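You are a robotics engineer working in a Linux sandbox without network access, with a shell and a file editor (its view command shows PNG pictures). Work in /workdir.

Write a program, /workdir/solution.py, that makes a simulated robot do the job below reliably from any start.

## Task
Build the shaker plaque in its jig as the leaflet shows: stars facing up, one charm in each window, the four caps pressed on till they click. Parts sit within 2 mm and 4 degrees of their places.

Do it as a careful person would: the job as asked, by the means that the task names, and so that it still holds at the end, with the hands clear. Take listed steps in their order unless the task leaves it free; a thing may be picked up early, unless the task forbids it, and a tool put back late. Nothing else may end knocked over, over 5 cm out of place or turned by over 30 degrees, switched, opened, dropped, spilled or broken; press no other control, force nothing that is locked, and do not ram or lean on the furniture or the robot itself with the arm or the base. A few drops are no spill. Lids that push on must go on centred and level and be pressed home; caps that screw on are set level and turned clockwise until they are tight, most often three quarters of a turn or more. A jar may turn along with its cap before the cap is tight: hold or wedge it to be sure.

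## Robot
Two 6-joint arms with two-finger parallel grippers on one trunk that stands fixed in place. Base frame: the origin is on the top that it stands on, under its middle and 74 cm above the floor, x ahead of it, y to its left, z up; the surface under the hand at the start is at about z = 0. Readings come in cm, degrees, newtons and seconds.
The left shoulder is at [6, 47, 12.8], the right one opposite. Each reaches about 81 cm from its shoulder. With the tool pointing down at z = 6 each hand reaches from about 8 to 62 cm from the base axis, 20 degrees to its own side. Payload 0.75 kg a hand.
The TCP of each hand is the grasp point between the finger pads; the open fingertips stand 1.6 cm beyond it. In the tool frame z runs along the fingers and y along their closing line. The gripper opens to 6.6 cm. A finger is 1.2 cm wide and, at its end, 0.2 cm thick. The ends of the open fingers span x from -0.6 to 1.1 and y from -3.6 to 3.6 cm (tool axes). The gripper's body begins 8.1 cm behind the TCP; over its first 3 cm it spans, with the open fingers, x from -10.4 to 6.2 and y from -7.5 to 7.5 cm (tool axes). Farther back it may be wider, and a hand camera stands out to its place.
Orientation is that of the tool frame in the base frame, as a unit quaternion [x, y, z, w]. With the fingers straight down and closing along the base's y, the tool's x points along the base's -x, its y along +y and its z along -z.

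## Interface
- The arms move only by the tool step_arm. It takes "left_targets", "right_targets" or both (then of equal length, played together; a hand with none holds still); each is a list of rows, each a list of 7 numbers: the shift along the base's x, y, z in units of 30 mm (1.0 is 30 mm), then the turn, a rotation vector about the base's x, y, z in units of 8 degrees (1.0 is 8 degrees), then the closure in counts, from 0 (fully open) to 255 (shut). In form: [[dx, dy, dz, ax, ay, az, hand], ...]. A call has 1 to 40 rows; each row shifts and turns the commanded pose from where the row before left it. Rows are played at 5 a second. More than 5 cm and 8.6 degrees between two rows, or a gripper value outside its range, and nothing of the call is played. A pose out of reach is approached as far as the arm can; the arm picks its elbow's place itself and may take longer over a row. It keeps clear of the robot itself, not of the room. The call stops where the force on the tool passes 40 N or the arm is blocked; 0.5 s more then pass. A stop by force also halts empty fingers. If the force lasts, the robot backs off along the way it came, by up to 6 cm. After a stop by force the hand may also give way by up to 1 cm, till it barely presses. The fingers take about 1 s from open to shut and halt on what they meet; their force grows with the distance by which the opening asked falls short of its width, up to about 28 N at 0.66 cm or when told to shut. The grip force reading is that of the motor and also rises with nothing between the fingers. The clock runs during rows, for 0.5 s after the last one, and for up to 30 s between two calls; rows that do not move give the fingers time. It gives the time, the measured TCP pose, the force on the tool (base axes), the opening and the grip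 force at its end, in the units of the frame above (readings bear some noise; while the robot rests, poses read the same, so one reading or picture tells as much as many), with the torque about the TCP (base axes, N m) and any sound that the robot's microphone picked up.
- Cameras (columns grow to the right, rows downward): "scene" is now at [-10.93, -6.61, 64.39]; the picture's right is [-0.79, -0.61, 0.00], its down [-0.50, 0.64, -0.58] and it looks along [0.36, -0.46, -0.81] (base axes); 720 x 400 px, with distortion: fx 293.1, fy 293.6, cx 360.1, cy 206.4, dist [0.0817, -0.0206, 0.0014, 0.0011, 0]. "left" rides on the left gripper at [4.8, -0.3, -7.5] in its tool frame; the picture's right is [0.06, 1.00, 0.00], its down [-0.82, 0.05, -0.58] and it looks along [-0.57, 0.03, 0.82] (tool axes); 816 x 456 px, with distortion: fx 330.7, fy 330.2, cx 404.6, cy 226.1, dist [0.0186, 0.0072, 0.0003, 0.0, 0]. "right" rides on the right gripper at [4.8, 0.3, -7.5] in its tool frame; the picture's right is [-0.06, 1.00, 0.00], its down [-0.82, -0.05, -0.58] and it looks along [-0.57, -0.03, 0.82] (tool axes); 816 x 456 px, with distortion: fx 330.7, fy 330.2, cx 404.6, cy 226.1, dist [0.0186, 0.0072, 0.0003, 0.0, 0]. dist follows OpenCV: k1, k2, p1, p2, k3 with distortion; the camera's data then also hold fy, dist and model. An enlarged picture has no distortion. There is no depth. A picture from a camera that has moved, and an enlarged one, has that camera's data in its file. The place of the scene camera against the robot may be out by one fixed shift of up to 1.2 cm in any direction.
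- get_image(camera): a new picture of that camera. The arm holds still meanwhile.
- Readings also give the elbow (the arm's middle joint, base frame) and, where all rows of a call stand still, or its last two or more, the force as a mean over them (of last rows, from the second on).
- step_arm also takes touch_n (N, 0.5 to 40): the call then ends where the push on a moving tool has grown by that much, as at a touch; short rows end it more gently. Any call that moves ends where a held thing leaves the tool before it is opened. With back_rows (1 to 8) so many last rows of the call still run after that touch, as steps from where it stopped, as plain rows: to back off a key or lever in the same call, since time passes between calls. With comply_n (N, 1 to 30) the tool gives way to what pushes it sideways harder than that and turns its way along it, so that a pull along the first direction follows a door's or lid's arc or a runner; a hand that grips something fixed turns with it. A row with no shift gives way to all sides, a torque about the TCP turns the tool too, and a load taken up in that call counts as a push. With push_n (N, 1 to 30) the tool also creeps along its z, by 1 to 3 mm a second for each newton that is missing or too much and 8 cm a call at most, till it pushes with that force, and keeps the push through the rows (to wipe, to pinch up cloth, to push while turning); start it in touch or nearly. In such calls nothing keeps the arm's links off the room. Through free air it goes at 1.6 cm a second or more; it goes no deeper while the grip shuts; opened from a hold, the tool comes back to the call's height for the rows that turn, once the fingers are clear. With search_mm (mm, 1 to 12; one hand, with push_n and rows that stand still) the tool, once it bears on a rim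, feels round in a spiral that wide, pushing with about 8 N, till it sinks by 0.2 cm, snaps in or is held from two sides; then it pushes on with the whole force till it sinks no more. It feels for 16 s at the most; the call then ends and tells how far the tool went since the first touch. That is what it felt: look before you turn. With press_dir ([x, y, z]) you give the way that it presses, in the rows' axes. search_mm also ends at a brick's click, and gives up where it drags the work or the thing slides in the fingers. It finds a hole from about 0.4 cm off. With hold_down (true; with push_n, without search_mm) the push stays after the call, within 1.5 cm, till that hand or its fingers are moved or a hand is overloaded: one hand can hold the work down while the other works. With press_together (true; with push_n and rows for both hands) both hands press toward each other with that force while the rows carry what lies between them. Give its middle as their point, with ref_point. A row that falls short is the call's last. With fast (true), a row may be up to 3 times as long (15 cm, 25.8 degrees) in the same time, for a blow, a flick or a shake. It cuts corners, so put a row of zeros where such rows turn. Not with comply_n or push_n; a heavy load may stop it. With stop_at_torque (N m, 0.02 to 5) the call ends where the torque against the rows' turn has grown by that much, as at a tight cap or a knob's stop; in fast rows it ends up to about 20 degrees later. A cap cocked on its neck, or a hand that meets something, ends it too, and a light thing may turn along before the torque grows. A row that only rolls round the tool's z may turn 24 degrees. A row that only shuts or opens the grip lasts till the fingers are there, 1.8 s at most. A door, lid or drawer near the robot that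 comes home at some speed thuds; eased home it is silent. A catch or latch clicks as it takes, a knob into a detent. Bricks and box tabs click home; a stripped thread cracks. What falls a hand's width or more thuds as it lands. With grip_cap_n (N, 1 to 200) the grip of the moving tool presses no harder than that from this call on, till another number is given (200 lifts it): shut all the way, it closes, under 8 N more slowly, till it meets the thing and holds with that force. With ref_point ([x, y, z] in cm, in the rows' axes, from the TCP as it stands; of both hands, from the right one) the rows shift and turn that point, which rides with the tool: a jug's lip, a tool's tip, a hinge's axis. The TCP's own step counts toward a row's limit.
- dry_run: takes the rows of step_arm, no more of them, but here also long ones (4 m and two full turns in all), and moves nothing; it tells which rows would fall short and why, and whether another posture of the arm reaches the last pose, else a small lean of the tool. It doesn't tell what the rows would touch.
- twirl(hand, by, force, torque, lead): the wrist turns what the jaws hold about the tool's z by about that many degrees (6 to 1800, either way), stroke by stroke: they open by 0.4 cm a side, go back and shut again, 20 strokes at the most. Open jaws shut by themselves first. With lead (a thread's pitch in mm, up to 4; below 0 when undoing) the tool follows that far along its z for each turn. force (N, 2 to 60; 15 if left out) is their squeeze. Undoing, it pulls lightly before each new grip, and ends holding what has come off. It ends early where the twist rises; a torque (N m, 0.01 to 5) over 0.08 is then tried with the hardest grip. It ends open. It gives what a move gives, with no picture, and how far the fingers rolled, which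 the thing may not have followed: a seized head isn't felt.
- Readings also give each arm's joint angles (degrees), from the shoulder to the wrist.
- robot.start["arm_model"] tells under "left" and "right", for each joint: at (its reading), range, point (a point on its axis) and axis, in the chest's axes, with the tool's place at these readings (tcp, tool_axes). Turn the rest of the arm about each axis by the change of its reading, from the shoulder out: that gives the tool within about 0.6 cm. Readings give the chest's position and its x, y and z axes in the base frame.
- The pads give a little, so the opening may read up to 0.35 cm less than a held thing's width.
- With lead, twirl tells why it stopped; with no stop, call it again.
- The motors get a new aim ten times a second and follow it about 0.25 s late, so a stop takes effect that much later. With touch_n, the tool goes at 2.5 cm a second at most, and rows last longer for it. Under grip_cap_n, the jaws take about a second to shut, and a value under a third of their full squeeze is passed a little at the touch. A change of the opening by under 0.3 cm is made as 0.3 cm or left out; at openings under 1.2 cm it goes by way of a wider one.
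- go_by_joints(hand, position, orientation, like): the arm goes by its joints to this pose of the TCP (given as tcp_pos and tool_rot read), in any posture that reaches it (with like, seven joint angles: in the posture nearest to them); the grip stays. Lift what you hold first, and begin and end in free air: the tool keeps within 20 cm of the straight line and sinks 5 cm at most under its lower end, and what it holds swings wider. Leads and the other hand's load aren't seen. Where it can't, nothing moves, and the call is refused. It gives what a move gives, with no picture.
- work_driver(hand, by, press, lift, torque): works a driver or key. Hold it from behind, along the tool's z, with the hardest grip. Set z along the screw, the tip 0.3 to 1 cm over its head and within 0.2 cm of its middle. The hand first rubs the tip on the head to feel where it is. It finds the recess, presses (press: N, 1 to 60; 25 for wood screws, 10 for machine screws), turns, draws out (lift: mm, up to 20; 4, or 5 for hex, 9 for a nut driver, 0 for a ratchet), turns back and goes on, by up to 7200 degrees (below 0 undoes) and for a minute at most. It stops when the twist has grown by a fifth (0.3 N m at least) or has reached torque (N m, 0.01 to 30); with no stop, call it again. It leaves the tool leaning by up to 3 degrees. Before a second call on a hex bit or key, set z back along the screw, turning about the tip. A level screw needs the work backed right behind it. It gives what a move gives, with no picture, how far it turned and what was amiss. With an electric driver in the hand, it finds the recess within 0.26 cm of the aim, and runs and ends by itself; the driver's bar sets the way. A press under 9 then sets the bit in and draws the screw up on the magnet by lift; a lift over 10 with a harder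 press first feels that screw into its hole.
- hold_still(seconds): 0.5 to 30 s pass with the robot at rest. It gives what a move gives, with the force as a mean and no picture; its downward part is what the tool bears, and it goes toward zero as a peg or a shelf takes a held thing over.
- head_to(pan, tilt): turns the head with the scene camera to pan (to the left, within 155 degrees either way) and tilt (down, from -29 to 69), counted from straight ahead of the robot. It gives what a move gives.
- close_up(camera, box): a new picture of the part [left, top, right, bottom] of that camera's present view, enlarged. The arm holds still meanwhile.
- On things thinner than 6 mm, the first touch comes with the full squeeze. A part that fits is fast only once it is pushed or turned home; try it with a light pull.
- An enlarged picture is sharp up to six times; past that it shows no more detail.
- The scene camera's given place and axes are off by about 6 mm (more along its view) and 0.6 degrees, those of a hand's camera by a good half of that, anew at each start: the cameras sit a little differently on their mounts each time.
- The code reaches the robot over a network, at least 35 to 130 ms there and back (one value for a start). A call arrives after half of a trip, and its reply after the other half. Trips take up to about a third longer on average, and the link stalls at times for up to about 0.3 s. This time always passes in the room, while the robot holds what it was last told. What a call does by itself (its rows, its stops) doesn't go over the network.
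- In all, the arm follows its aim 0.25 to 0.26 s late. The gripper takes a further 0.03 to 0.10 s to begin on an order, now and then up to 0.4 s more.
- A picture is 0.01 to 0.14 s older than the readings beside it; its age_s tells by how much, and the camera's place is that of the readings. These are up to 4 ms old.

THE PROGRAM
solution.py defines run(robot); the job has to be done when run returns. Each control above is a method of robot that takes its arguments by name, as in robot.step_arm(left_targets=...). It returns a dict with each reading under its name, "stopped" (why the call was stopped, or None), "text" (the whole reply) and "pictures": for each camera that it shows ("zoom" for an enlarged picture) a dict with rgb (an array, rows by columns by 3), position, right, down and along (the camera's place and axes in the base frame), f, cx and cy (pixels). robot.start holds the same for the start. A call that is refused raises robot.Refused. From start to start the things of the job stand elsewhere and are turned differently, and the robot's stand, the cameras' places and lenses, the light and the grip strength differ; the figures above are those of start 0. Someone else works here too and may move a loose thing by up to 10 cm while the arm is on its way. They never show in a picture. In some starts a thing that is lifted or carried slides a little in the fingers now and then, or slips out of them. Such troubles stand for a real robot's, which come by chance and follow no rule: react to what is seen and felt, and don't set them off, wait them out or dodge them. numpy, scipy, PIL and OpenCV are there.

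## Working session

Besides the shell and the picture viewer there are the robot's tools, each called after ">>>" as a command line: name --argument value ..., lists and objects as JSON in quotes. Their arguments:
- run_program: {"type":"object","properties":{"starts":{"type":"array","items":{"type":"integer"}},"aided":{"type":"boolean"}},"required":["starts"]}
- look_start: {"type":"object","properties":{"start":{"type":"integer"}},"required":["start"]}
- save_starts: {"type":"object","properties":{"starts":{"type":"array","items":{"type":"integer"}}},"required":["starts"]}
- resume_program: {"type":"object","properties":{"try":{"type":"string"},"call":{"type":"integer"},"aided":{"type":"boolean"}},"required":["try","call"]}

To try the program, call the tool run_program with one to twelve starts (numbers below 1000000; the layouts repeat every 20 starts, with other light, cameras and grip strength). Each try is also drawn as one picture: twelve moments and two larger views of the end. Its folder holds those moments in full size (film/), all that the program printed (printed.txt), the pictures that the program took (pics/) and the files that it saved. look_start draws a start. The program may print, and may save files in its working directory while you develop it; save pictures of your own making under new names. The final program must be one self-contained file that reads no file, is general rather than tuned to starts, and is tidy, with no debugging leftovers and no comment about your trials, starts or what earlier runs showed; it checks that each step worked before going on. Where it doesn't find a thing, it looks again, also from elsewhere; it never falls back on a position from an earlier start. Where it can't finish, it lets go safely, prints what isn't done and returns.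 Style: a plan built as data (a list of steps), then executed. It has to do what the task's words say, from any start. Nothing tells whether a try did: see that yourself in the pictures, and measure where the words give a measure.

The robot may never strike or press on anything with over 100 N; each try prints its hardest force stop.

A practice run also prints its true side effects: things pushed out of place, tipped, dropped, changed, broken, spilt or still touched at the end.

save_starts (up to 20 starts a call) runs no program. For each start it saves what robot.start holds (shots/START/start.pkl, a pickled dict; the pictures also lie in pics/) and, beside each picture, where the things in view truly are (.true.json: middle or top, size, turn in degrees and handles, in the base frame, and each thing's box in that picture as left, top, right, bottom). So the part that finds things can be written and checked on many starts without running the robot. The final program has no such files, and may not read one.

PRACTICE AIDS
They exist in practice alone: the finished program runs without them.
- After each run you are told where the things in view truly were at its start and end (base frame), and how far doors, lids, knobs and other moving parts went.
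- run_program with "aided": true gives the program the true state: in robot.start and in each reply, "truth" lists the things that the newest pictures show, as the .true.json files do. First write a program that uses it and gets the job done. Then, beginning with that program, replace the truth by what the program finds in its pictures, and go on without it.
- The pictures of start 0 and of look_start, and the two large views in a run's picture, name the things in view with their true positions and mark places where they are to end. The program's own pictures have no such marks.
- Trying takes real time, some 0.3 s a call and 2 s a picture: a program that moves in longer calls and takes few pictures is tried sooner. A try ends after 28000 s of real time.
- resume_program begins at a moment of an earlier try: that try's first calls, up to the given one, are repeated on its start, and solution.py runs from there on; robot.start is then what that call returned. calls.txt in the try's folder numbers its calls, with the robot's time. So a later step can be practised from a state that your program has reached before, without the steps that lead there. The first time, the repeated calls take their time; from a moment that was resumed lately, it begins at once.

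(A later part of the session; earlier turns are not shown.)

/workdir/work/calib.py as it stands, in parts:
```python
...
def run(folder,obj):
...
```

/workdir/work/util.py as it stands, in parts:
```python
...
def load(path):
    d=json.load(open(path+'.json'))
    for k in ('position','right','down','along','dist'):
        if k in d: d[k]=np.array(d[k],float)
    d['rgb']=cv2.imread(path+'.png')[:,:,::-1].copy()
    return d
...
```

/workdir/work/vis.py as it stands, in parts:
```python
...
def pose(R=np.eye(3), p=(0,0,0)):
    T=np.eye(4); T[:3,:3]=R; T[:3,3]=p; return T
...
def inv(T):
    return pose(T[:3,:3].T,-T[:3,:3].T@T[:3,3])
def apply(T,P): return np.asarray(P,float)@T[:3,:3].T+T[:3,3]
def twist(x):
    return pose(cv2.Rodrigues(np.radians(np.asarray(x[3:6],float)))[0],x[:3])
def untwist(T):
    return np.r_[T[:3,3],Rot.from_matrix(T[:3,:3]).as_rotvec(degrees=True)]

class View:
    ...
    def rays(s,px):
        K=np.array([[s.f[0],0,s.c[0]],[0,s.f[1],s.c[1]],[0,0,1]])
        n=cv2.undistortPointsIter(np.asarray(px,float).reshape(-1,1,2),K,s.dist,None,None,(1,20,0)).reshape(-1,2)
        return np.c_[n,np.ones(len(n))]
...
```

View /workdir/work/a.png

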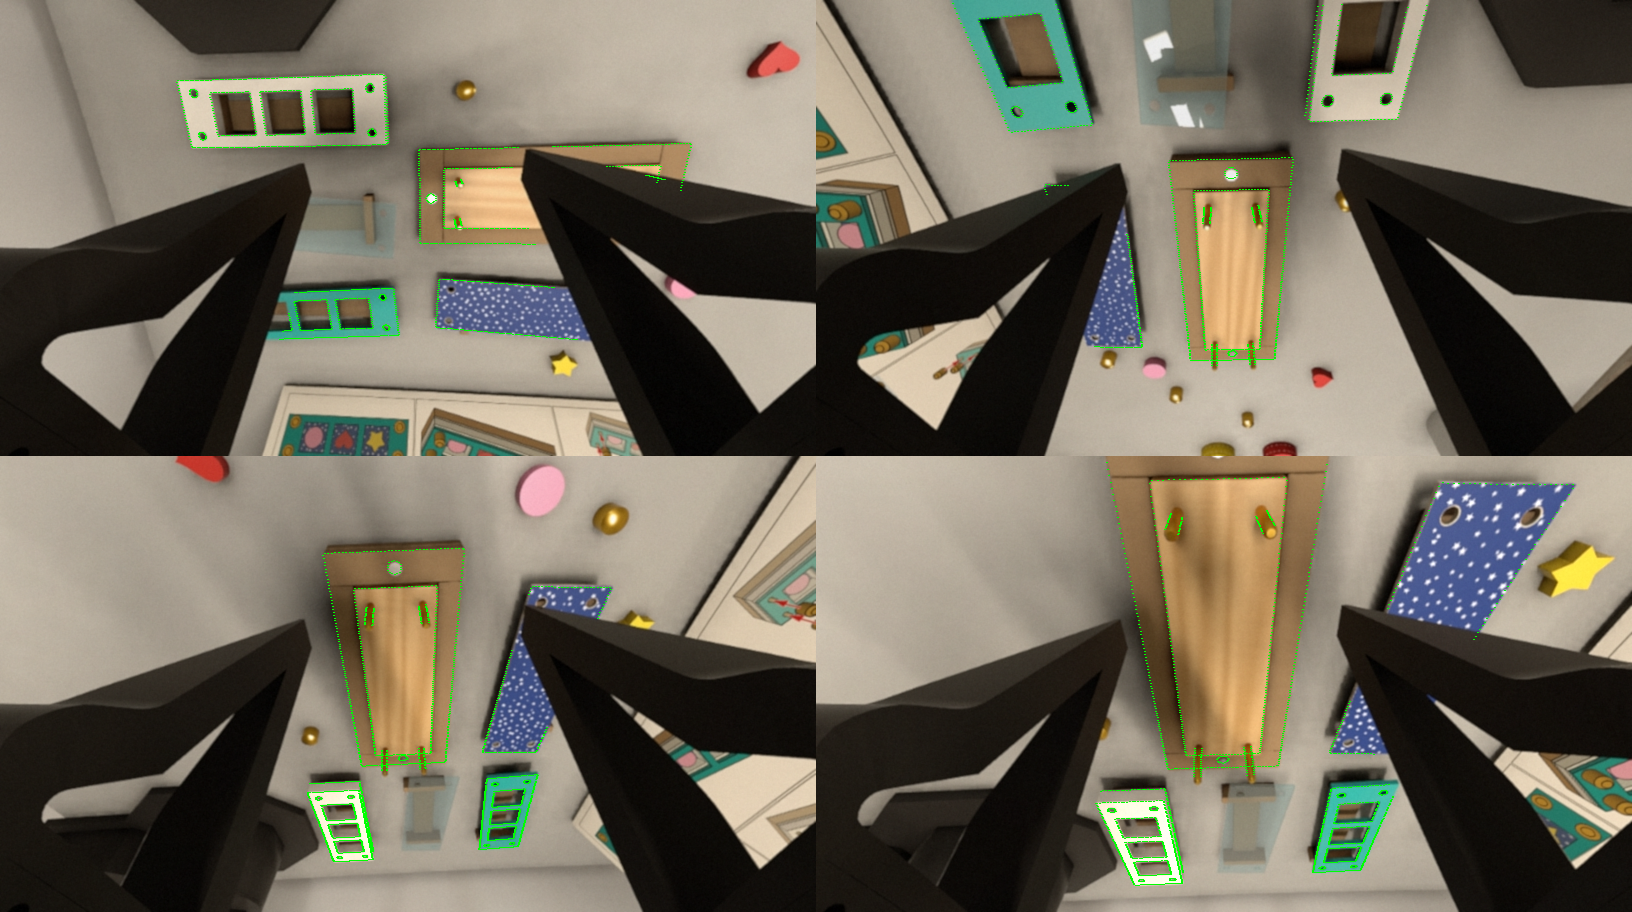

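```bash
cd /workdir; cat > work/c2.py <<'EOF'
import sys; sys.path.insert(0,'work')
from calib import *
run('runs/004_start2',{'jig':(27.9,-23.25,-90),'board':(38.9,-23.25,-90),'spacer':(20.9,-43.75,-90),'front':(38.9,-43.75,-90)})
run('runs/004_start8',{'jig':(32.9,-23.25,-90),'board':(43.9,-23.25,-90),'spacer':(25.9,-43.75,-90),'front':(44.2,-44,-92)})
EOF
python3 work/c2.py | cut -c1-100 | grep -v '^[pr][012]'
cat > work/c3.py <<'EOF'
import sys,pickle; sys.path.insert(0,'work')
from vis import *
from scipy.optimize import least_squares
np.set_printoptions(precision=2,suppress=True,linewidth=200)
def screw(p,a,deg):
    R=Rot.from_rotvec(np.asarray(a)*np.radians(deg)).as_matrix(); return pose(R,p-R@p)
IDX=[0,1,3,4,5,6]
def chain(M,q,chest):
    T=pose(np.eye(3),chest); out=[]
    for i in IDX:
        p=np.array(M['point'][i]);a=np.array(M['axis'][i]);a/=np.linalg.norm(a)
        out.append((apply(T,p),T[:3,:3]@a)); T=T@screw(p,a,q[i]-M['at'][i])
    return out,T@pose(np.array(M['tool_axes']).T,M['tcp'])
def grav(ax,T):
    ms=[((ax[1][0]+ax[2][0])/2,.8,1),((ax[2][0]+ax[4][0])/2,.75,2),(apply(T,(0,0,-13)),.9,5)]
    return np.array([sum(m*np.cross(c-p,(0,0,-.0981))@a for c,m,k in ms if k>=j) for j,(p,a) in enumerate(ax)])
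for s in (0,2,8):
    L=pickle.load(open(f'runs/004_start{s}/fit.pkl','rb')); M=L[0]['r']['arm_model']['right']; ch=L[0]['r']['chest position']
    L=[e for e in L[1:] if e['inl']>.8]
    A=[chain(M,e['r']['right_joint angles'],ch) for e in L]
    Ctool=[untwist(inv(a[1])@e['cam_read']) for a,e in zip(A,L)]
    print('cam in FK tool',np.mean(Ctool,0),np.std(Ctool,0))
    Ctool=[untwist(inv(pose(Rot.from_quat(e['r']['right_tool_rot']).as_matrix(),e['r']['right_tcp_pos']))@e['cam_read']) for a,e in zip(A,L)]
    print('cam in read tool',np.mean(Ctool,0),np.std(Ctool,0))
    def res(x,mode):
        out=[]
        for (ax,T),e in zip(A,L):
            q=np.radians(np.array(e['r']['right_joint angles'])[IDX])
            d=x[:6].copy()
            if 'g' in mode: d+=x[12:18]*grav(ax,T)
            if 's' in mode: d+=x[18:24]*(q-np.radians([40,0,110,0,70,50]))
            if 'h' in mode: d+=x[30:36]*np.sin(q)+x[36:42]*np.cos(q)
            D=twist(x[24:30]) if 'b' in mode else np.eye(4)
            for (p,a),dd in zip(ax,d): D=D@screw(p,a,dd)
            C=D@e['cam_read']@twist(x[6:12])
            P=twist([0,0,12,0,0,0])
            out.append(untwist(inv(e['cam_true']@P)@C@P))
        return np.array(out)
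    for mode in ('','g','s','gs','gb','gsb','gh'):
        f=least_squares(lambda x:np.r_[(res(x,mode)/[.02,.02,.02,.05,.05,.05]).ravel(),x/3],np.zeros(42),loss='soft_l1')
        r=res(f.x,mode); print(s,f'{mode:4s}','rms',np.sqrt((r**2).mean(0)).round(3),'off',f.x[:6],'cam',f.x[6:12],f.x[12:18] if 'g' in mode else '',f.x[18:24] if 's' in mode else '',f.x[24:30] if 'b' in mode else '')
EOF
python3 work/c3.py
```

```text
{'jig': array([ 27.9 , -23.25, -90.  ]), 'board': array([ 38.85552944, -23.23600786, -89.83515643]),
w     896 0.86 tcp [ 27.7 -30.2  19.9] d [-0.04  0.55 -0.43] [ 0.7  -2.24  2.09] [37.8, -15.2, 0.0, 
w     1267 0.92 tcp [ 24.  -32.   20.2] d [-0.26  0.48 -0.7 ] [ 1.09 -2.56  1.7 ] [31.6, -12.9, 0.0,
w     913 0.62 tcp [ 27.8 -23.4  14. ] d [ 0.06  0.33 -0.36] [ 1.13 -0.84  1.71] [39.7, 5.3, 0.0, 10
w     823 0.65 tcp [ 22.  -23.1  12. ] d [-0.13  0.3   0.31] [2.58 0.74 2.82] [56.4, -8.7, 0.0, 121.
w     913 0.91 tcp [ 25.9 -28.1  13.6] d [-0.18  0.65 -0.49] [ 1.08 -2.52  2.16] [43.5, -12.4, 0.0, 
w     1013 0.85 tcp [ 28.1 -35.9  13.9] d [-0.06  0.53 -0.37] [ 0.33 -2.44  2.06] [26.3, -17.9, 0.0,
w     671 0.91 tcp [ 27.8 -28.5   7.9] d [-0.14  0.62 -0.5 ] [ 1.13 -2.48  2.17] [40.0, -5.4, 0.0, 1
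w     914 0.89 tcp [ 27.9 -14.2  13.8] d [-0.3   0.71 -0.51] [ 1.32 -1.72  2.19] [56.7, 9.3, 0.0, 95
w     1781 0.90 tcp [ 28.1 -12.3  13.7] d [-0.32  0.7  -0.52] [ 1.42 -1.45  2.15] [57.9, 12.7, 0.0, 
w     1562 0.96 tcp [ 34.  -18.   13.3] d [-0.17  0.57 -0.53] [ 1.   -1.76  2.1 ] [46.3, 12.0, 0.0, 
w     1281 0.96 tcp [ 20.2 -18.2  13.7] d [-0.42  0.74 -0.52] [ 1.53 -1.23  2.21] [64.1, -3.2, 0.0, 
c     1612 0.91 tcp [ 27.6 -18.5   9. ] d [-0.23  0.65 -0.52] [ 1.28 -1.53  2.19] [53.1, 6.4, 0.0, 1
w     1044 0.96 tcp [ 27.9 -29.9   9.9] d [-0.09  0.48 -0.41] [ 0.83 -1.91  2.18] [38.3, -8.8, 0.0, 
w     657 0.65 tcp [ 31.8 -38.    9.8] d [0.22 0.4  0.11] [ 0.35 -0.09  2.3 ] [19.8, -9.5, 0.0, 126.
w     562 0.85 tcp [ 31.6 -38.2  11.5] d [ 0.08  0.21 -0.48] [ 0.3  -2.97  2.33] [19.1, -11.5, 0.0, 
w     1152 0.90 tcp [ 22.1 -42.   12.2] d [ 0.11  0.29 -0.36] [-0.15 -2.54  2.12] [17.4, -34.1, 0.0,
w     1335 0.91 tcp [ 22.  -45.9  12.2] d [ 0.02  0.08 -0.29] [-0.51 -2.44  2.09] [3.0, -35.6, 0.0, 
w     1476 0.60 tcp [ 35.6 -46.   12.1] d [0.26 0.21 0.1 ] [-1.71 -0.83  1.89] [1.5, -7.1, 0.0, 119.
{'jig': array([ 32.9 , -23.25, -90.  ]), 'board': array([ 43.88637   , -23.23419456, -89.83865923]),
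w     910 0.88 tcp [ 32.9 -30.1  20.2] d [-0.04  0.62 -0.15] [ 0.21 -1.9  -1.02] [32.3, -7.8, 0.0, 1
w     1313 0.92 tcp [ 28.9 -32.1  20.3] d [-0.07  0.59 -0.33] [-0.52 -1.89 -1.18] [26.7, -5.0, 0.0, 
w     1007 0.57 tcp [ 32.6 -23.3  13.9] d [ 0.12  0.77 -0.07] [-1.31 -0.85 -0.93] [35.6, 12.4, 0.0, 
w     840 0.61 tcp [ 26.8 -23.2  11.6] d [-0.26  0.25  0.43] [ 1.39 -0.57 -0.01] [49.0, -3.4, 0.0, 1
w     934 0.90 tcp [ 30.6 -28.2  13.4] d [-0.36  0.5  -0.22] [ 0.43 -1.79 -0.76] [37.4, -5.8, 0.0, 1
w     1032 0.86 tcp [ 33.  -36.   13.8] d [-0.34  0.2  -0.13] [-0.52 -1.09 -0.84] [21.7, -9.2, 0.0, 
w     671 0.93 tcp [ 32.5 -28.5   8. ] d [-0.45  0.2  -0.22] [ 0.06 -1.48 -0.74] [34.5, 1.1, 0.0, 11
w     1017 0.87 tcp [ 32.8 -14.3  14. ] d [ 0.04  0.4  -0.25] [ 0.77 -2.27 -0.65] [51.1, 14.4, 0.0, 
w     1786 0.90 tcp [ 33.  -12.3  13.8] d [ 0.28  0.42 -0.16] [ 0.26 -1.87 -0.92] [52.4, 18.2, 0.0, 
w     1639 0.96 tcp [ 39.1 -18.   13.8] d [ 0.38  0.37 -0.23] [-0.11 -1.96 -1.  ] [41.6, 18.4, 0.0, 
w     1141 0.89 tcp [ 25.  -18.3  13.5] d [ 0.23  0.41 -0.15] [ 0.37 -1.82 -0.75] [56.8, 1.3, 0.0, 1
c     1651 0.90 tcp [ 32.6 -18.3   8.8] d [ 0.33  0.35 -0.16] [ 0.14 -1.84 -0.76] [47.5, 12.3, 0.0, 
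w     969 0.91 tcp [ 32.7 -30.1   9.7] d [ 0.43  0.24 -0.12] [-0.17 -1.9  -0.74] [32.9, -1.3, 0.0, 1
w     599 0.87 tcp [ 36.4 -38.    9.7] d [ 0.47  0.11 -0.09] [-0.52 -1.89 -0.7 ] [17.0, -1.4, 0.0, 1
w     531 0.89 tcp [ 36.7 -38.   11.4] d [ 0.03  0.5  -0.27] [-0.07 -2.23 -0.66] [16.6, -2.4, 0.0, 1
w     1177 0.89 tcp [ 27.  -42.   12.1] d [ 0.06  0.43 -0.08] [-0.16 -1.68 -0.71] [13.5, -23.4, 0.0,
w     1349 0.89 tcp [ 27.  -45.9  12.1] d [-0.31 -0.07 -0.05] [-0.9  -0.92 -0.81] [2.2, -24.3, 0.0, 
w     1427 0.89 tcp [ 40.6 -45.8  12.1] d [-0.35  0.01 -0.09] [-0.92 -1.05 -0.87] [1.4, 1.8, 0.0, 10
cam in FK tool [  4.82   0.34  -7.55 -26.91 -28.46  90.15] [0.05 0.03 0.02 0.06 0.08 0.04]
cam in read tool [  4.82   0.32  -7.55 -26.9  -28.43  90.14] [0.06 0.03 0.02 0.07 0.08 0.06]
0      rms [0.08 0.09 0.06 0.25 0.09 0.09] off [ 1.26  0.75 -0.9  -3.81  1.56  2.49] cam [-0.34 -0.1   0.08 -0.33  1.07 -1.95]   
0 g    rms [0.08 0.09 0.06 0.24 0.07 0.08] off [ 1.27  0.82 -0.89 -3.83  1.48  2.86] cam [-0.37 -0.08  0.05 -0.33  1.25 -2.25] [ 0.   -0.01  0.01 -2.62  0.29  0.01]  
0 s    rms [0.05 0.08 0.04 0.23 0.07 0.13] off [ 1.39  0.75 -1.06 -3.85  1.76  1.51] cam [-0.29 -0.17  0.13 -0.25  0.43 -1.04]  [-0.68 -0.25 -0.25  0.88 -0.75 -0.09] 
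0 gs   rms [0.05 0.08 0.04 0.23 0.07 0.13] off [ 1.39  0.15 -0.98 -3.85  1.79  1.41] cam [-0.28 -0.19  0.15 -0.23  0.37 -0.95] [-0.    0.13 -0.03 -0.23 -0.98 -0.02] [-0.7  -1.   -0.25  0.65 -1.04 -0.1 ] 
0 gb   rms [0.02 0.04 0.03 0.18 0.07 0.05] off [ 0.53 -0.16  0.41 -3.19  1.41 -0.03] cam [-0.29  0.12 -0.24 -0.11 -0.05 -0.17] [ 0.   -0.02 -0.13  0.24  0.14 -0.02]  [ 0.01  0.02 -0.94 -0.78 -0.22  0.54]
0 gsb  rms [0.02 0.03 0.03 0.18 0.07 0.05] off [ 0.51 -0.9   1.03 -3.22  1.58 -0.21] cam [-0.28  0.08 -0.21 -0.11 -0.12 -0.07] [-0.    0.14 -0.34  0.29  0.48 -0.03] [-0.03 -1.02 -0.15 -0.12  0.01 -0.01] [-0.01  0.05 -0.95 -0.76 -0.21  0.51]
0 gh   rms [0.04 0.08 0.05 0.23 0.06 0.13] off [ 2.97 -1.87 -1.17 -1.09  0.12  1.26] cam [-0.25 -0.25  0.26 -0.19  0.27 -0.77] [ 0.    0.42 -0.25 -0.24 -0.38 -0.03]  
cam in FK tool [  4.82   0.3   -7.53 -26.86 -28.55  90.15] [0.03 0.03 0.03 0.05 0.1  0.05]
cam in read tool [  4.81   0.3   -7.52 -26.86 -28.56  90.16] [0.03 0.02 0.02 0.06 0.09 0.05]
2      rms [0.11 0.08 0.15 0.14 0.14 0.04] off [ 1.27 -0.54  1.28 -0.62 -2.95 -1.9 ] cam [ 0.18 -0.16  0.2  -0.19 -0.9   0.91]   
2 g    rms [0.1  0.07 0.09 0.16 0.14 0.08] off [ 1.33 -1.64  1.49 -0.68 -1.87 -0.73] cam [ 0.1  -0.4   0.54  0.01 -0.21  0.05] [-0.    0.16 -0.23 -1.63  1.61 -0.02]  
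2 s    rms [0.08 0.06 0.09 0.2  0.13 0.07] off [ 1.32 -0.63  1.08 -0.64 -2.6  -1.14] cam [ 0.12 -0.16  0.27 -0.07 -0.44  0.34]  [0.08 1.23 0.52 2.32 0.86 0.04] 
2 gs   rms [0.07 0.08 0.09 0.15 0.13 0.07] off [ 1.34  0.81 -0.26 -0.65 -2.75 -1.28] cam [ 0.14 -0.09  0.2  -0.07 -0.54  0.48] [-0.   -0.3   0.42 -1.05  1.73 -0.01] [0.05 3.18 0.69 0.55 0.88 0.03] 
2 gb   rms [0.02 0.03 0.02 0.12 0.09 0.04] off [ 0.3   0.16 -0.27 -0.35 -2.12 -1.01] cam [-0.03 -0.44  0.71 -0.17  0.41 -0.88] [ 0.   -0.02 -0.02  0.49  0.8  -0.01]  [-0.69 -0.    0.08 -0.29 -0.06 -0.25]
2 gsb  rms [0.02 0.03 0.02 0.12 0.1  0.04] off [ 0.26 -0.03  0.1  -0.36 -2.08 -0.93] cam [-0.04 -0.43  0.69 -0.16  0.5  -1.  ] [-0.    0.01 -0.12 -0.18  0.9  -0.01] [ 0.07 -0.27 -0.11 -0.51  0.01  0.01] [-0.68  0.04  0.03 -0.28 -0.07 -0.28]
2 gh   rms [0.07 0.08 0.09 0.15 0.12 0.05] off [ 1.96  1.28 -0.72 -0.12 -5.   -1.14] cam [ 0.14 -0.11  0.24 -0.06 -0.46  0.38] [ 0.   -0.32  0.39 -1.09  1.13 -0.01]  
cam in FK tool [  4.81   0.26  -7.51 -26.81 -28.57  90.25] [0.02 0.04 0.03 0.05 0.06 0.04]
cam in read tool [  4.81   0.26  -7.51 -26.81 -28.55  90.23] [0.02 0.04 0.02 0.07 0.09 0.06]
8      rms [0.06 0.06 0.08 0.14 0.13 0.04] off [ 0.85 -0.42  0.84 -1.   -1.7   1.05] cam [ 0.47 -0.13 -0.01 -0.18 -0.33  0.99]   
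8 g    rms [0.06 0.05 0.06 0.14 0.15 0.06] off [ 0.89 -0.98  1.01 -1.04 -1.25  1.43] cam [ 0.44 -0.22  0.14 -0.08 -0.12  0.72] [-0.    0.08 -0.12 -1.14  1.17  0.  ]  
8 s    rms [0.06 0.05 0.06 0.14 0.14 0.06] off [ 0.89 -0.6   0.59 -1.04 -1.28  1.73] cam [ 0.42 -0.21  0.14 -0.08  0.08  0.44]  [ 0.2   0.52  0.05  0.81 -0.21  0.06] 
8 gs   rms [0.06 0.05 0.06 0.14 0.14 0.06] off [ 0.89 -0.06  0.1  -1.04 -1.3   1.44] cam [ 0.45 -0.2   0.13 -0.08 -0.09  0.68] [-0.   -0.11  0.15 -0.84  0.49  0.01] [ 0.19  1.22  0.08  0.31 -0.16  0.05] 
8 gb   rms [0.05 0.04 0.04 0.13 0.14 0.05] off [ 0.35 -0.19  0.05 -0.86 -1.16  0.78] cam [ 0.42 -0.23  0.25 -0.12 -0.14  0.8 ] [-0.    0.01 -0.03  0.25  0.78  0.  ]  [-0.41  0.01 -0.03 -0.21  0.01  0.02]
8 gsb  rms [0.05 0.04 0.04 0.13 0.13 0.05] off [ 0.34  0.12 -0.45 -0.86 -1.08  0.83] cam [ 0.41 -0.2   0.19 -0.12 -0.09  0.72] [ 0.   -0.04  0.06 -0.42  0.11  0.  ] [-0.11  0.18 -0.1  -0.43 -0.27 -0.02] [-0.44  0.   -0.14 -0.21  0.01 -0.02]
8 gh   rms [0.06 0.05 0.06 0.14 0.15 0.05] off [ 0.68 -0.66 -0.27 -0.27 -1.63  1.56] cam [ 0.44 -0.18  0.1  -0.08 -0.03  0.59] [-0.   -0.1   0.21 -0.86  0.39  0.  ]  
```

```bash
cd /workdir; ls work; python3 -c "
import cv2, numpy as np, json
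rows=[]
for i in range(8):
    im=cv2.imread(f'shots/{i}/pics/000_right.png')
    d=json.load(open(f'shots/{i}/pics/000_right.json'))
    print(i,d['f'],d['fy'],d['cx'],d['cy'],d['dist'],im.shape)
    rows.append(cv2.resize(np.clip(255*(im[110:230,250:600]/255.)**.6,0,255).astype(np.uint8),None,fx=2,fy=2,interpolation=cv2.INTER_CUBIC))
cv2.imwrite('work/a.png',np.vstack([np.hstack(rows[i:i+2]) for i in (0,2,4,6)]))
"
```

```text
a.png
b.png
c2.py
c3.py
calib.py
sc0.png
sc12.png
sc18.png
sc6.png
util.py
vis.py
0 330.7 330.2 404.6 226.1 [0.0186, 0.0072, 0.0003, 0.0, 0] (456, 816, 3)
1 330.7 330.2 404.6 226.1 [0.0186, 0.0072, 0.0003, 0.0, 0] (456, 816, 3)
2 330.7 330.2 404.6 226.1 [0.0186, 0.0072, 0.0003, 0.0, 0] (456, 816, 3)
3 330.7 330.2 404.6 226.1 [0.0186, 0.0072, 0.0003, 0.0, 0] (456, 816, 3)
4 330.7 330.2 404.6 226.1 [0.0186, 0.0072, 0.0003, 0.0, 0] (456, 816, 3)
5 330.7 330.2 404.6 226.1 [0.0186, 0.0072, 0.0003, 0.0, 0] (456, 816, 3)
6 330.7 330.2 404.6 226.1 [0.0186, 0.0072, 0.0003, 0.0, 0] (456, 816, 3)
7 330.7 330.2 404.6 226.1 [0.0186, 0.0072, 0.0003, 0.0, 0] (456, 816, 3)
```

View /workdir/work/a.png

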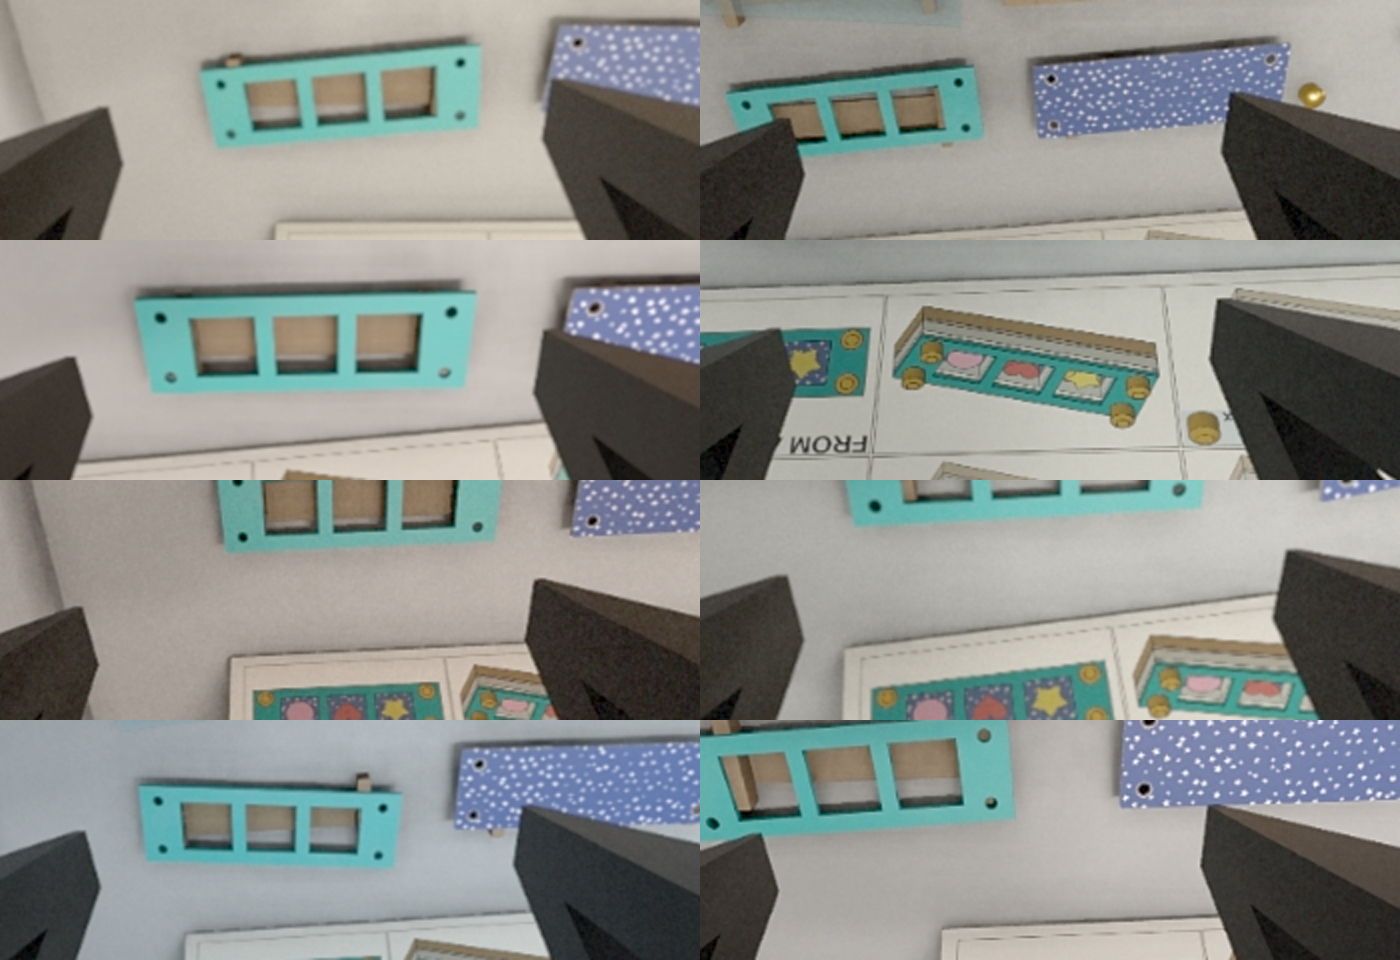

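```bash
cd /workdir; cat > solution.py <<'EOF'
import numpy as np, cv2, pickle
from scipy.spatial.transform import Rotation as Rot
LOG=[]
def down(yaw,tilt=0,roll=0):
    return Rot.from_euler('z',yaw,degrees=True)*Rot.from_quat([0,1,0,0])*Rot.from_euler('yx',[tilt,roll],degrees=True)
def run(robot):
    s=robot.start
    ST={h:{'p':np.array(s[h+'_tcp_pos']),'R':Rot.from_quat(s[h+'_tool_rot']),'r':s,'g':0} for h in ('left','right')}
    def go(p,R,still=2,speed=3.0,h='right'):
        st=ST[h]
        p=np.array(p,float); d=p-st['p']; w=(R*st['R'].inv()).as_rotvec(degrees=True)
        n=int(max(1,np.ceil(np.linalg.norm(d)/speed),np.ceil(np.linalg.norm(w)/8)))
        rows=[list(d/n/3)+list(w/n/8)+[st['g']]]*n+[[0]*6+[st['g']]]*still
        r=robot.step_arm(**{h+'_targets':[[float(x) for x in row] for row in rows]})
        st['p']=p; st['R']=R; st['r']=r
        return r
    st=ST['right']
    def pic(tag,cam='right',box=None):
        r=robot.get_image(camera=cam) if box is None else robot.close_up(camera=cam,box=[int(b) for b in box])
        p=list(r['pictures'].values())[0]
        LOG.append({'tag':tag,'r':{k:v for k,v in st['r'].items() if k!='pictures'},'pic':p})
        return p
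    def at(p,X,w):
        d=np.array(X)-p['position']; z=d@p['along']
        u,v=p['cx']+p['f']*(d@p['right'])/z, p['cy']+p['f']*(d@p['down'])/z
        return [u-w/2,v-w*.28,u+w/2,v+w*.28]
    go([20,-18,12],down(0))
    go([16,-16,5],down(180-45)) if False else go([14,-18,6],down(90))
    for g in (0,40,80,120,160,200,230,255,200,120,60):
        st['g']=g; r=go(st['p'],st['R'],still=7); print(g,r['right_gripper_width'],r['right_grasp_force'])
        if g in (0,80,160,230,255): pic(f'g{g}')
    st['g']=130; go([18,-18,14],down(0))
    robot.head_to(pan=-25,tilt=55); p=pic('s','scene')
    pic('f0','scene',at(p,[18,-18,17],110))
    go([18,-18,14],down(-30,-50)); pic('f1','scene',at(p,[18,-18,16],110))
    go([18,-18,14],down(60,0,-50)); pic('f2','scene',at(p,[18,-18,16],110))
    st['g']=0; go([18,-18,14],down(0))
    for n,X in (('heart',[18.5,-8.8,.9]),('cap',[26.2,-1,.7]),('disc',[35.9,-10.8,.9]),('star',[44.6,-19.6,.9])):
        yaw=0 if n!='star' else 90
        o=np.array([np.cos(np.radians(yaw)),np.sin(np.radians(yaw)),0])
        go(np.array(X)+[0,0,10],down(yaw))
        go(np.array(X)+[0,0,6]+o*0.5,down(yaw,15)); p=pic(n); pic(n+'z',box=at(p,X,136))
        go(np.array(X)+[0,0,10],down(yaw))
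    go([30,-23,10],down(-90)); go([28,-27,7],down(-90)); p=pic('post'); pic('postz',box=at(p,[28,-30,3.5],160))
    pickle.dump(LOG,open('log.pkl','wb'))
EOF
```

```text
(no output)
```

>>> run_program --starts '[0]' --aided true

```text
start 0: the program ran to its end; ended at 78 s after 51 calls; force stops 0; side effects: none; picture: runs/005_start0/film.png
truly, at the start (base frame, cm): starry backing board middle [38.2, -23.7, 1.6], turned -93.0 degrees; thick spacer frame middle [20.9, -43.7, 1.9], turned -90.0 degrees; clear pane middle [30.2, -43.4, 1.6], turned -95.0 degrees; teal front frame middle [39.2, -43.5, 1.6], turned -86.0 degrees; yellow star charm middle [44.6, -19.6, 0.5], turned -59.0 degrees; red heart charm middle [18.5, -8.8, 0.5], turned -78.0 degrees; pink disc charm middle [35.9, -10.8, 0.5], turned 73.0 degrees; brass press cap middle [40.2, -12.4, 0.7], turned -60.0 degrees; brass press cap middle [19.6, -29.6, 0.7], turned 78.0 degrees; brass press cap middle [34.1, -6.2, 0.7], turned 103.0 degrees; brass press cap middle [26.2, -1.0, 0.7], turned 68.0 degrees; keeper bar middle [38.9, 49.8, 0.5], turned -90.0 degrees; washi stand leaflet middle [58.3, 29.8, 13.3], turned -90.0 degrees; iron stand base middle [28.9, 29.8, 5.1], turned -90.0 degrees; wooden spindle middle [39.9, 20.8, 3.7], turned 90.0 degrees; plaque back middle [27.9, -23.2, 2.8], turned -90.0 degrees
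truly, at the end (base frame, cm): starry backing board middle [38.2, -23.7, 1.6], turned -93.0 degrees; thick spacer frame middle [20.9, -43.7, 1.9], turned -90.0 degrees; clear pane middle [30.2, -43.4, 1.6], turned -95.0 degrees; teal front frame middle [39.2, -43.5, 1.6], turned -86.0 degrees; yellow star charm middle [44.6, -19.6, 0.5], turned -59.0 degrees; red heart charm middle [18.5, -8.8, 0.5], turned -78.0 degrees; pink disc charm middle [35.9, -10.8, 0.5], turned 73.0 degrees; brass press cap middle [40.2, -12.4, 0.7], turned -60.0 degrees; brass press cap middle [19.6, -29.6, 0.7], turned 78.0 degrees; brass press cap middle [34.1, -6.2, 0.7], turned 103.0 degrees; brass press cap middle [26.2, -1.0, 0.7], turned 68.0 degrees; plaque back middle [27.9, -23.2, 2.8], turned -90.0 degrees; keeper bar middle [38.9, 49.8, 0.5], turned -90.0 degrees; orange dotty washi roll middle [29.9, 44.3, 0.8], turned 127.0 degrees; teal dotty washi roll middle [29.9, 52.3, 0.8], turned -122.0 degrees; green dotty washi roll middle [21.9, 44.3, 0.8], turned -159.0 degrees
0 6.6 0.1
40 5.6 0.1
80 4.5 0.0
120 3.5 0.1
160 2.5 0.1
200 1.4 0.0
230 0.6 0.1
255 0.0 21.9
200 1.4 0.1
120 3.5 0.0
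60 5.01 0.0
```

```bash
cd /workdir; python3 -c "
import pickle,cv2,numpy as np
L=pickle.load(open('runs/005_start0/log.pkl','rb')); D={e['tag']:e['pic']['rgb'] for e in L}
g=lambda im: cv2.resize(np.clip(255*(im/255.)**.6,0,255).astype(np.uint8),(816,456))
n=lambda im: cv2.resize(im,(816,456))
cv2.imwrite('work/a.png',np.vstack([np.hstack([g(D[a]),g(D[b])]) for a,b in (('g0','g160'),('g255','f0'),('f1','f2'))])[:,:,::-1])
cv2.imwrite('work/b.png',np.vstack([np.hstack([n(D[a]),n(D[b])]) for a,b in (('heartz','capz'),('starz','postz'))])[:,:,::-1])
"
```

```text
(no output)
```

View /workdir/work/a.png

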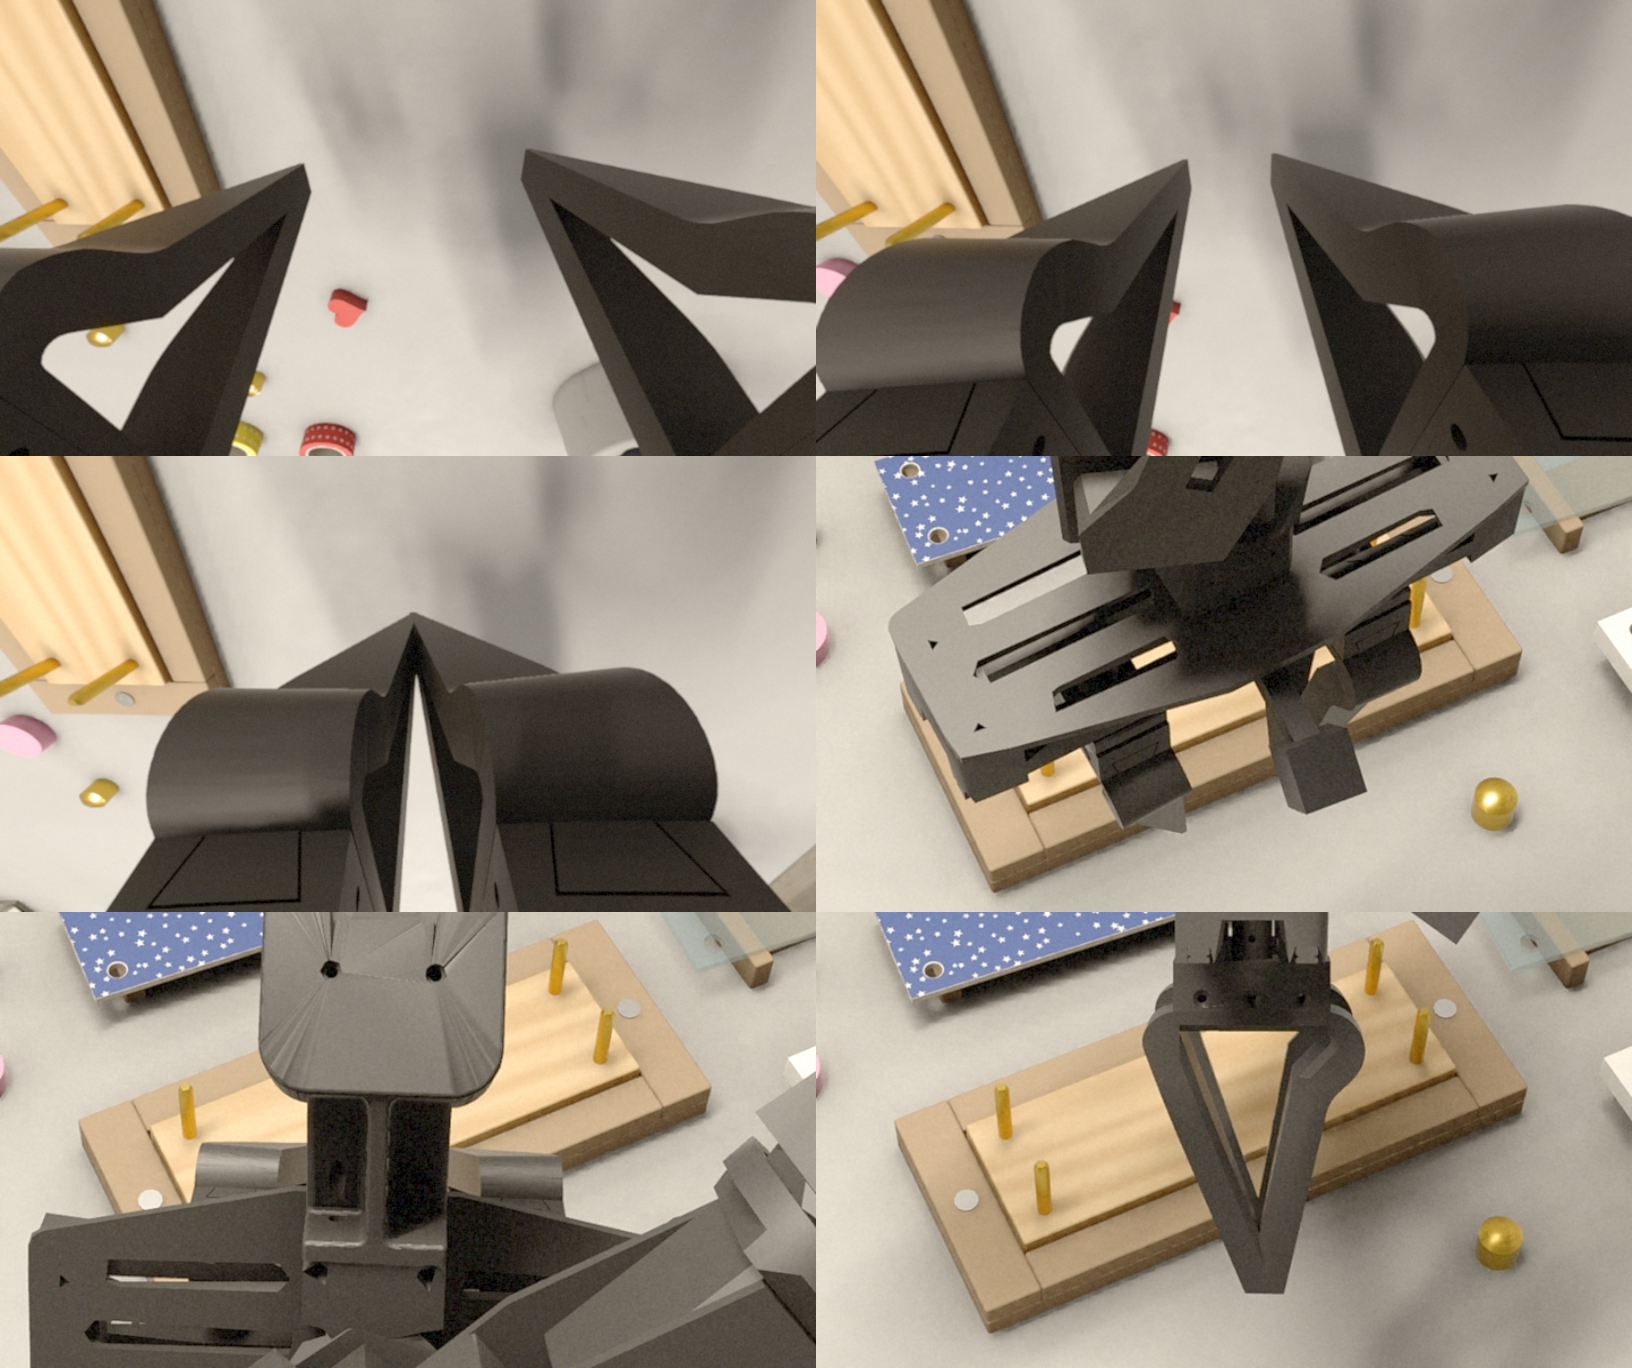

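View /workdir/work/b.png

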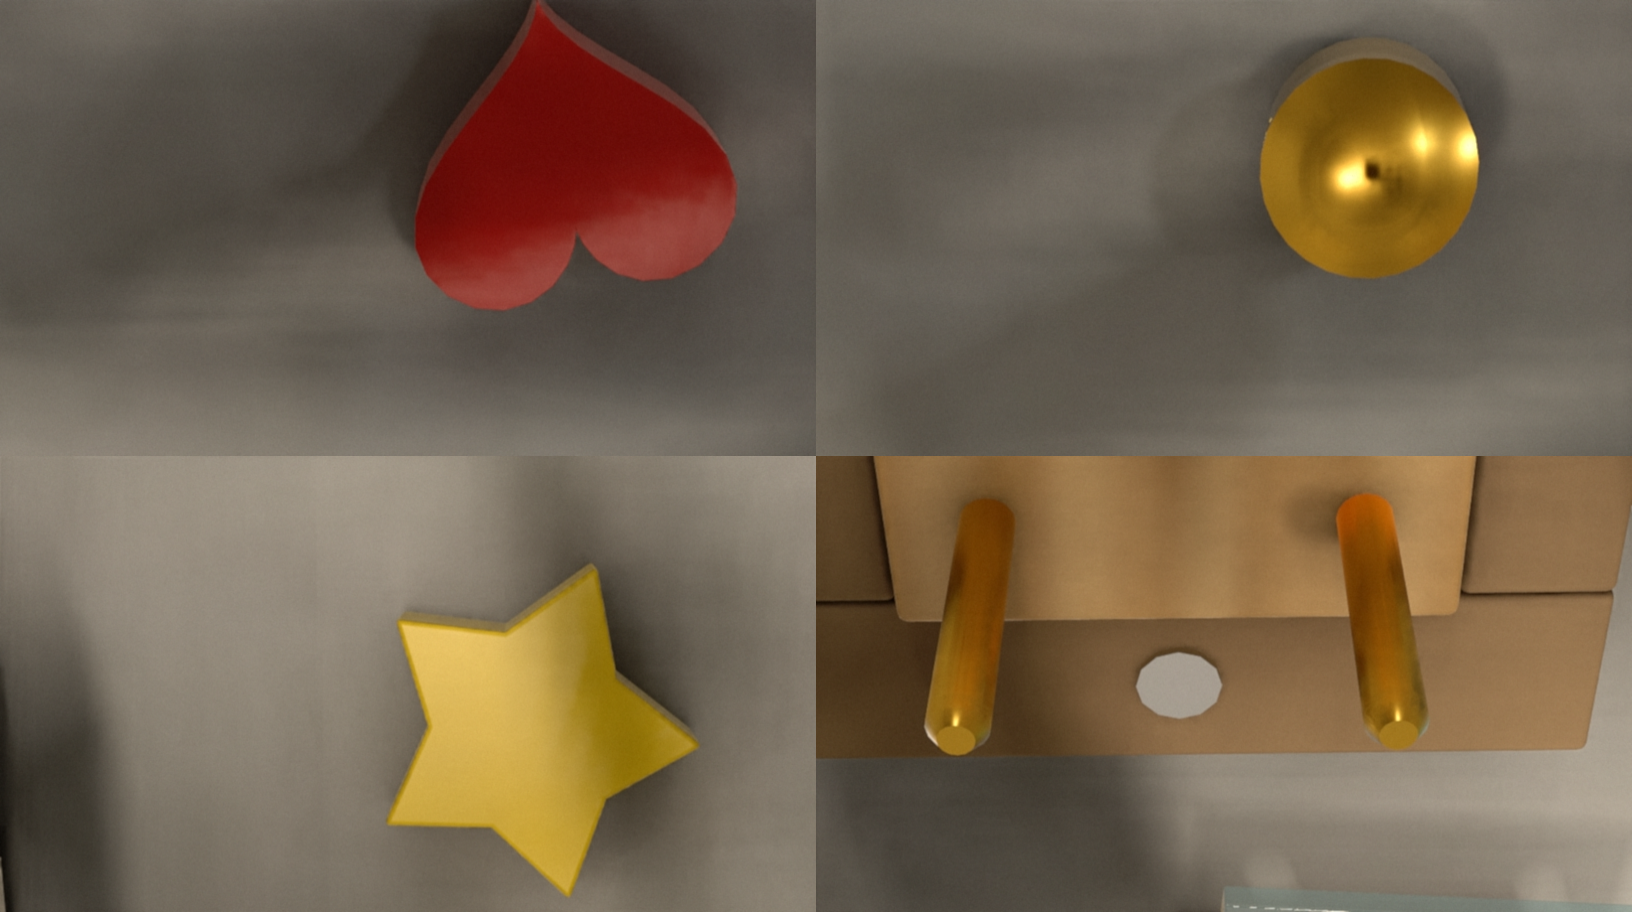

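```bash
cd /workdir; cat > work/fing.py <<'EOF'
import sys,pickle; sys.path.insert(0,'work')
from vis import *
np.set_printoptions(precision=3,suppress=True,linewidth=200)
L=pickle.load(open('runs/005_start0/log.pkl','rb')); D={e['tag']:e for e in L}
def tool(r): return pose(Rot.from_quat(r['right_tool_rot']).as_matrix(),r['right_tcp_pos'])
Ms=[]
for s in range(20):
    d=pickle.load(open(f'shots/{s}/start.pkl','rb')); Ms.append(untwist(inv(tool(d))@View(d['pictures']['right']).T))
print(np.mean(Ms,0),np.std(Ms,0))
M=twist(np.mean(Ms,0))
def tri(p0,p1,sg):
    # pixel in g0 and in g160 -> point on finger in the tool frame at zero opening
    A=[];b=[]
    for tag,p in (('g0',p0),('g160',p1)):
        v=View(D[tag]['pic']); w=D[tag]['r']['right_gripper_width']
        d=M[:3,:3]@v.rays([p])[0]; d/=np.linalg.norm(d); Q=np.eye(3)-np.outer(d,d)
        A.append(Q); b.append(Q@(M[:3,3]-[0,sg*w/2,0]))
    return np.linalg.lstsq(np.vstack(A),np.concatenate(b),rcond=None)[0]
for n,a,b,sg in (('L near',(304,165),(371,160),-1),('L far',(311,191),(375,187),-1),('R near',(526,150),(456,154),1),('R far',(521,180),(454,183),1),('L apex',(287,212),(363,209),-1),('R apex',(552,199),(472,204),1),('L knee',(163,317),(277,317),-1),('R knee',(698,294),(548,302),1)):
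    print(n,tri(a,b,sg))
ims=[]
for t in ('g0','g80','g160','g230'):
    im=D[t]['pic']['rgb']; ims.append(cv2.resize(np.clip(255*(im[135:225,280:560]/255.)**.5,0,255).astype(np.uint8),None,fx=5,fy=5,interpolation=cv2.INTER_CUBIC)[:,:1400])
cv2.imwrite('work/a.png',np.vstack(ims[:1]+ims[2:3])[:,:,::-1])
EOF
python3 work/fing.py
```

```text
[  4.8     0.284  -7.528 -26.858 -28.523  90.221] [0.04  0.048 0.017 0.077 0.063 0.054]
L near [0.739 0.275 1.795]
L far [-0.155  0.297  1.76 ]
R near [0.814 0.325 1.758]
R far [-0.097  0.276  1.637]
L apex [ 0.182  0.143 -0.032]
R apex [ 0.217  0.521 -0.117]
L knee [ 0.281 -0.996 -3.612]
R knee [ 1.057  0.873 -4.23 ]
```

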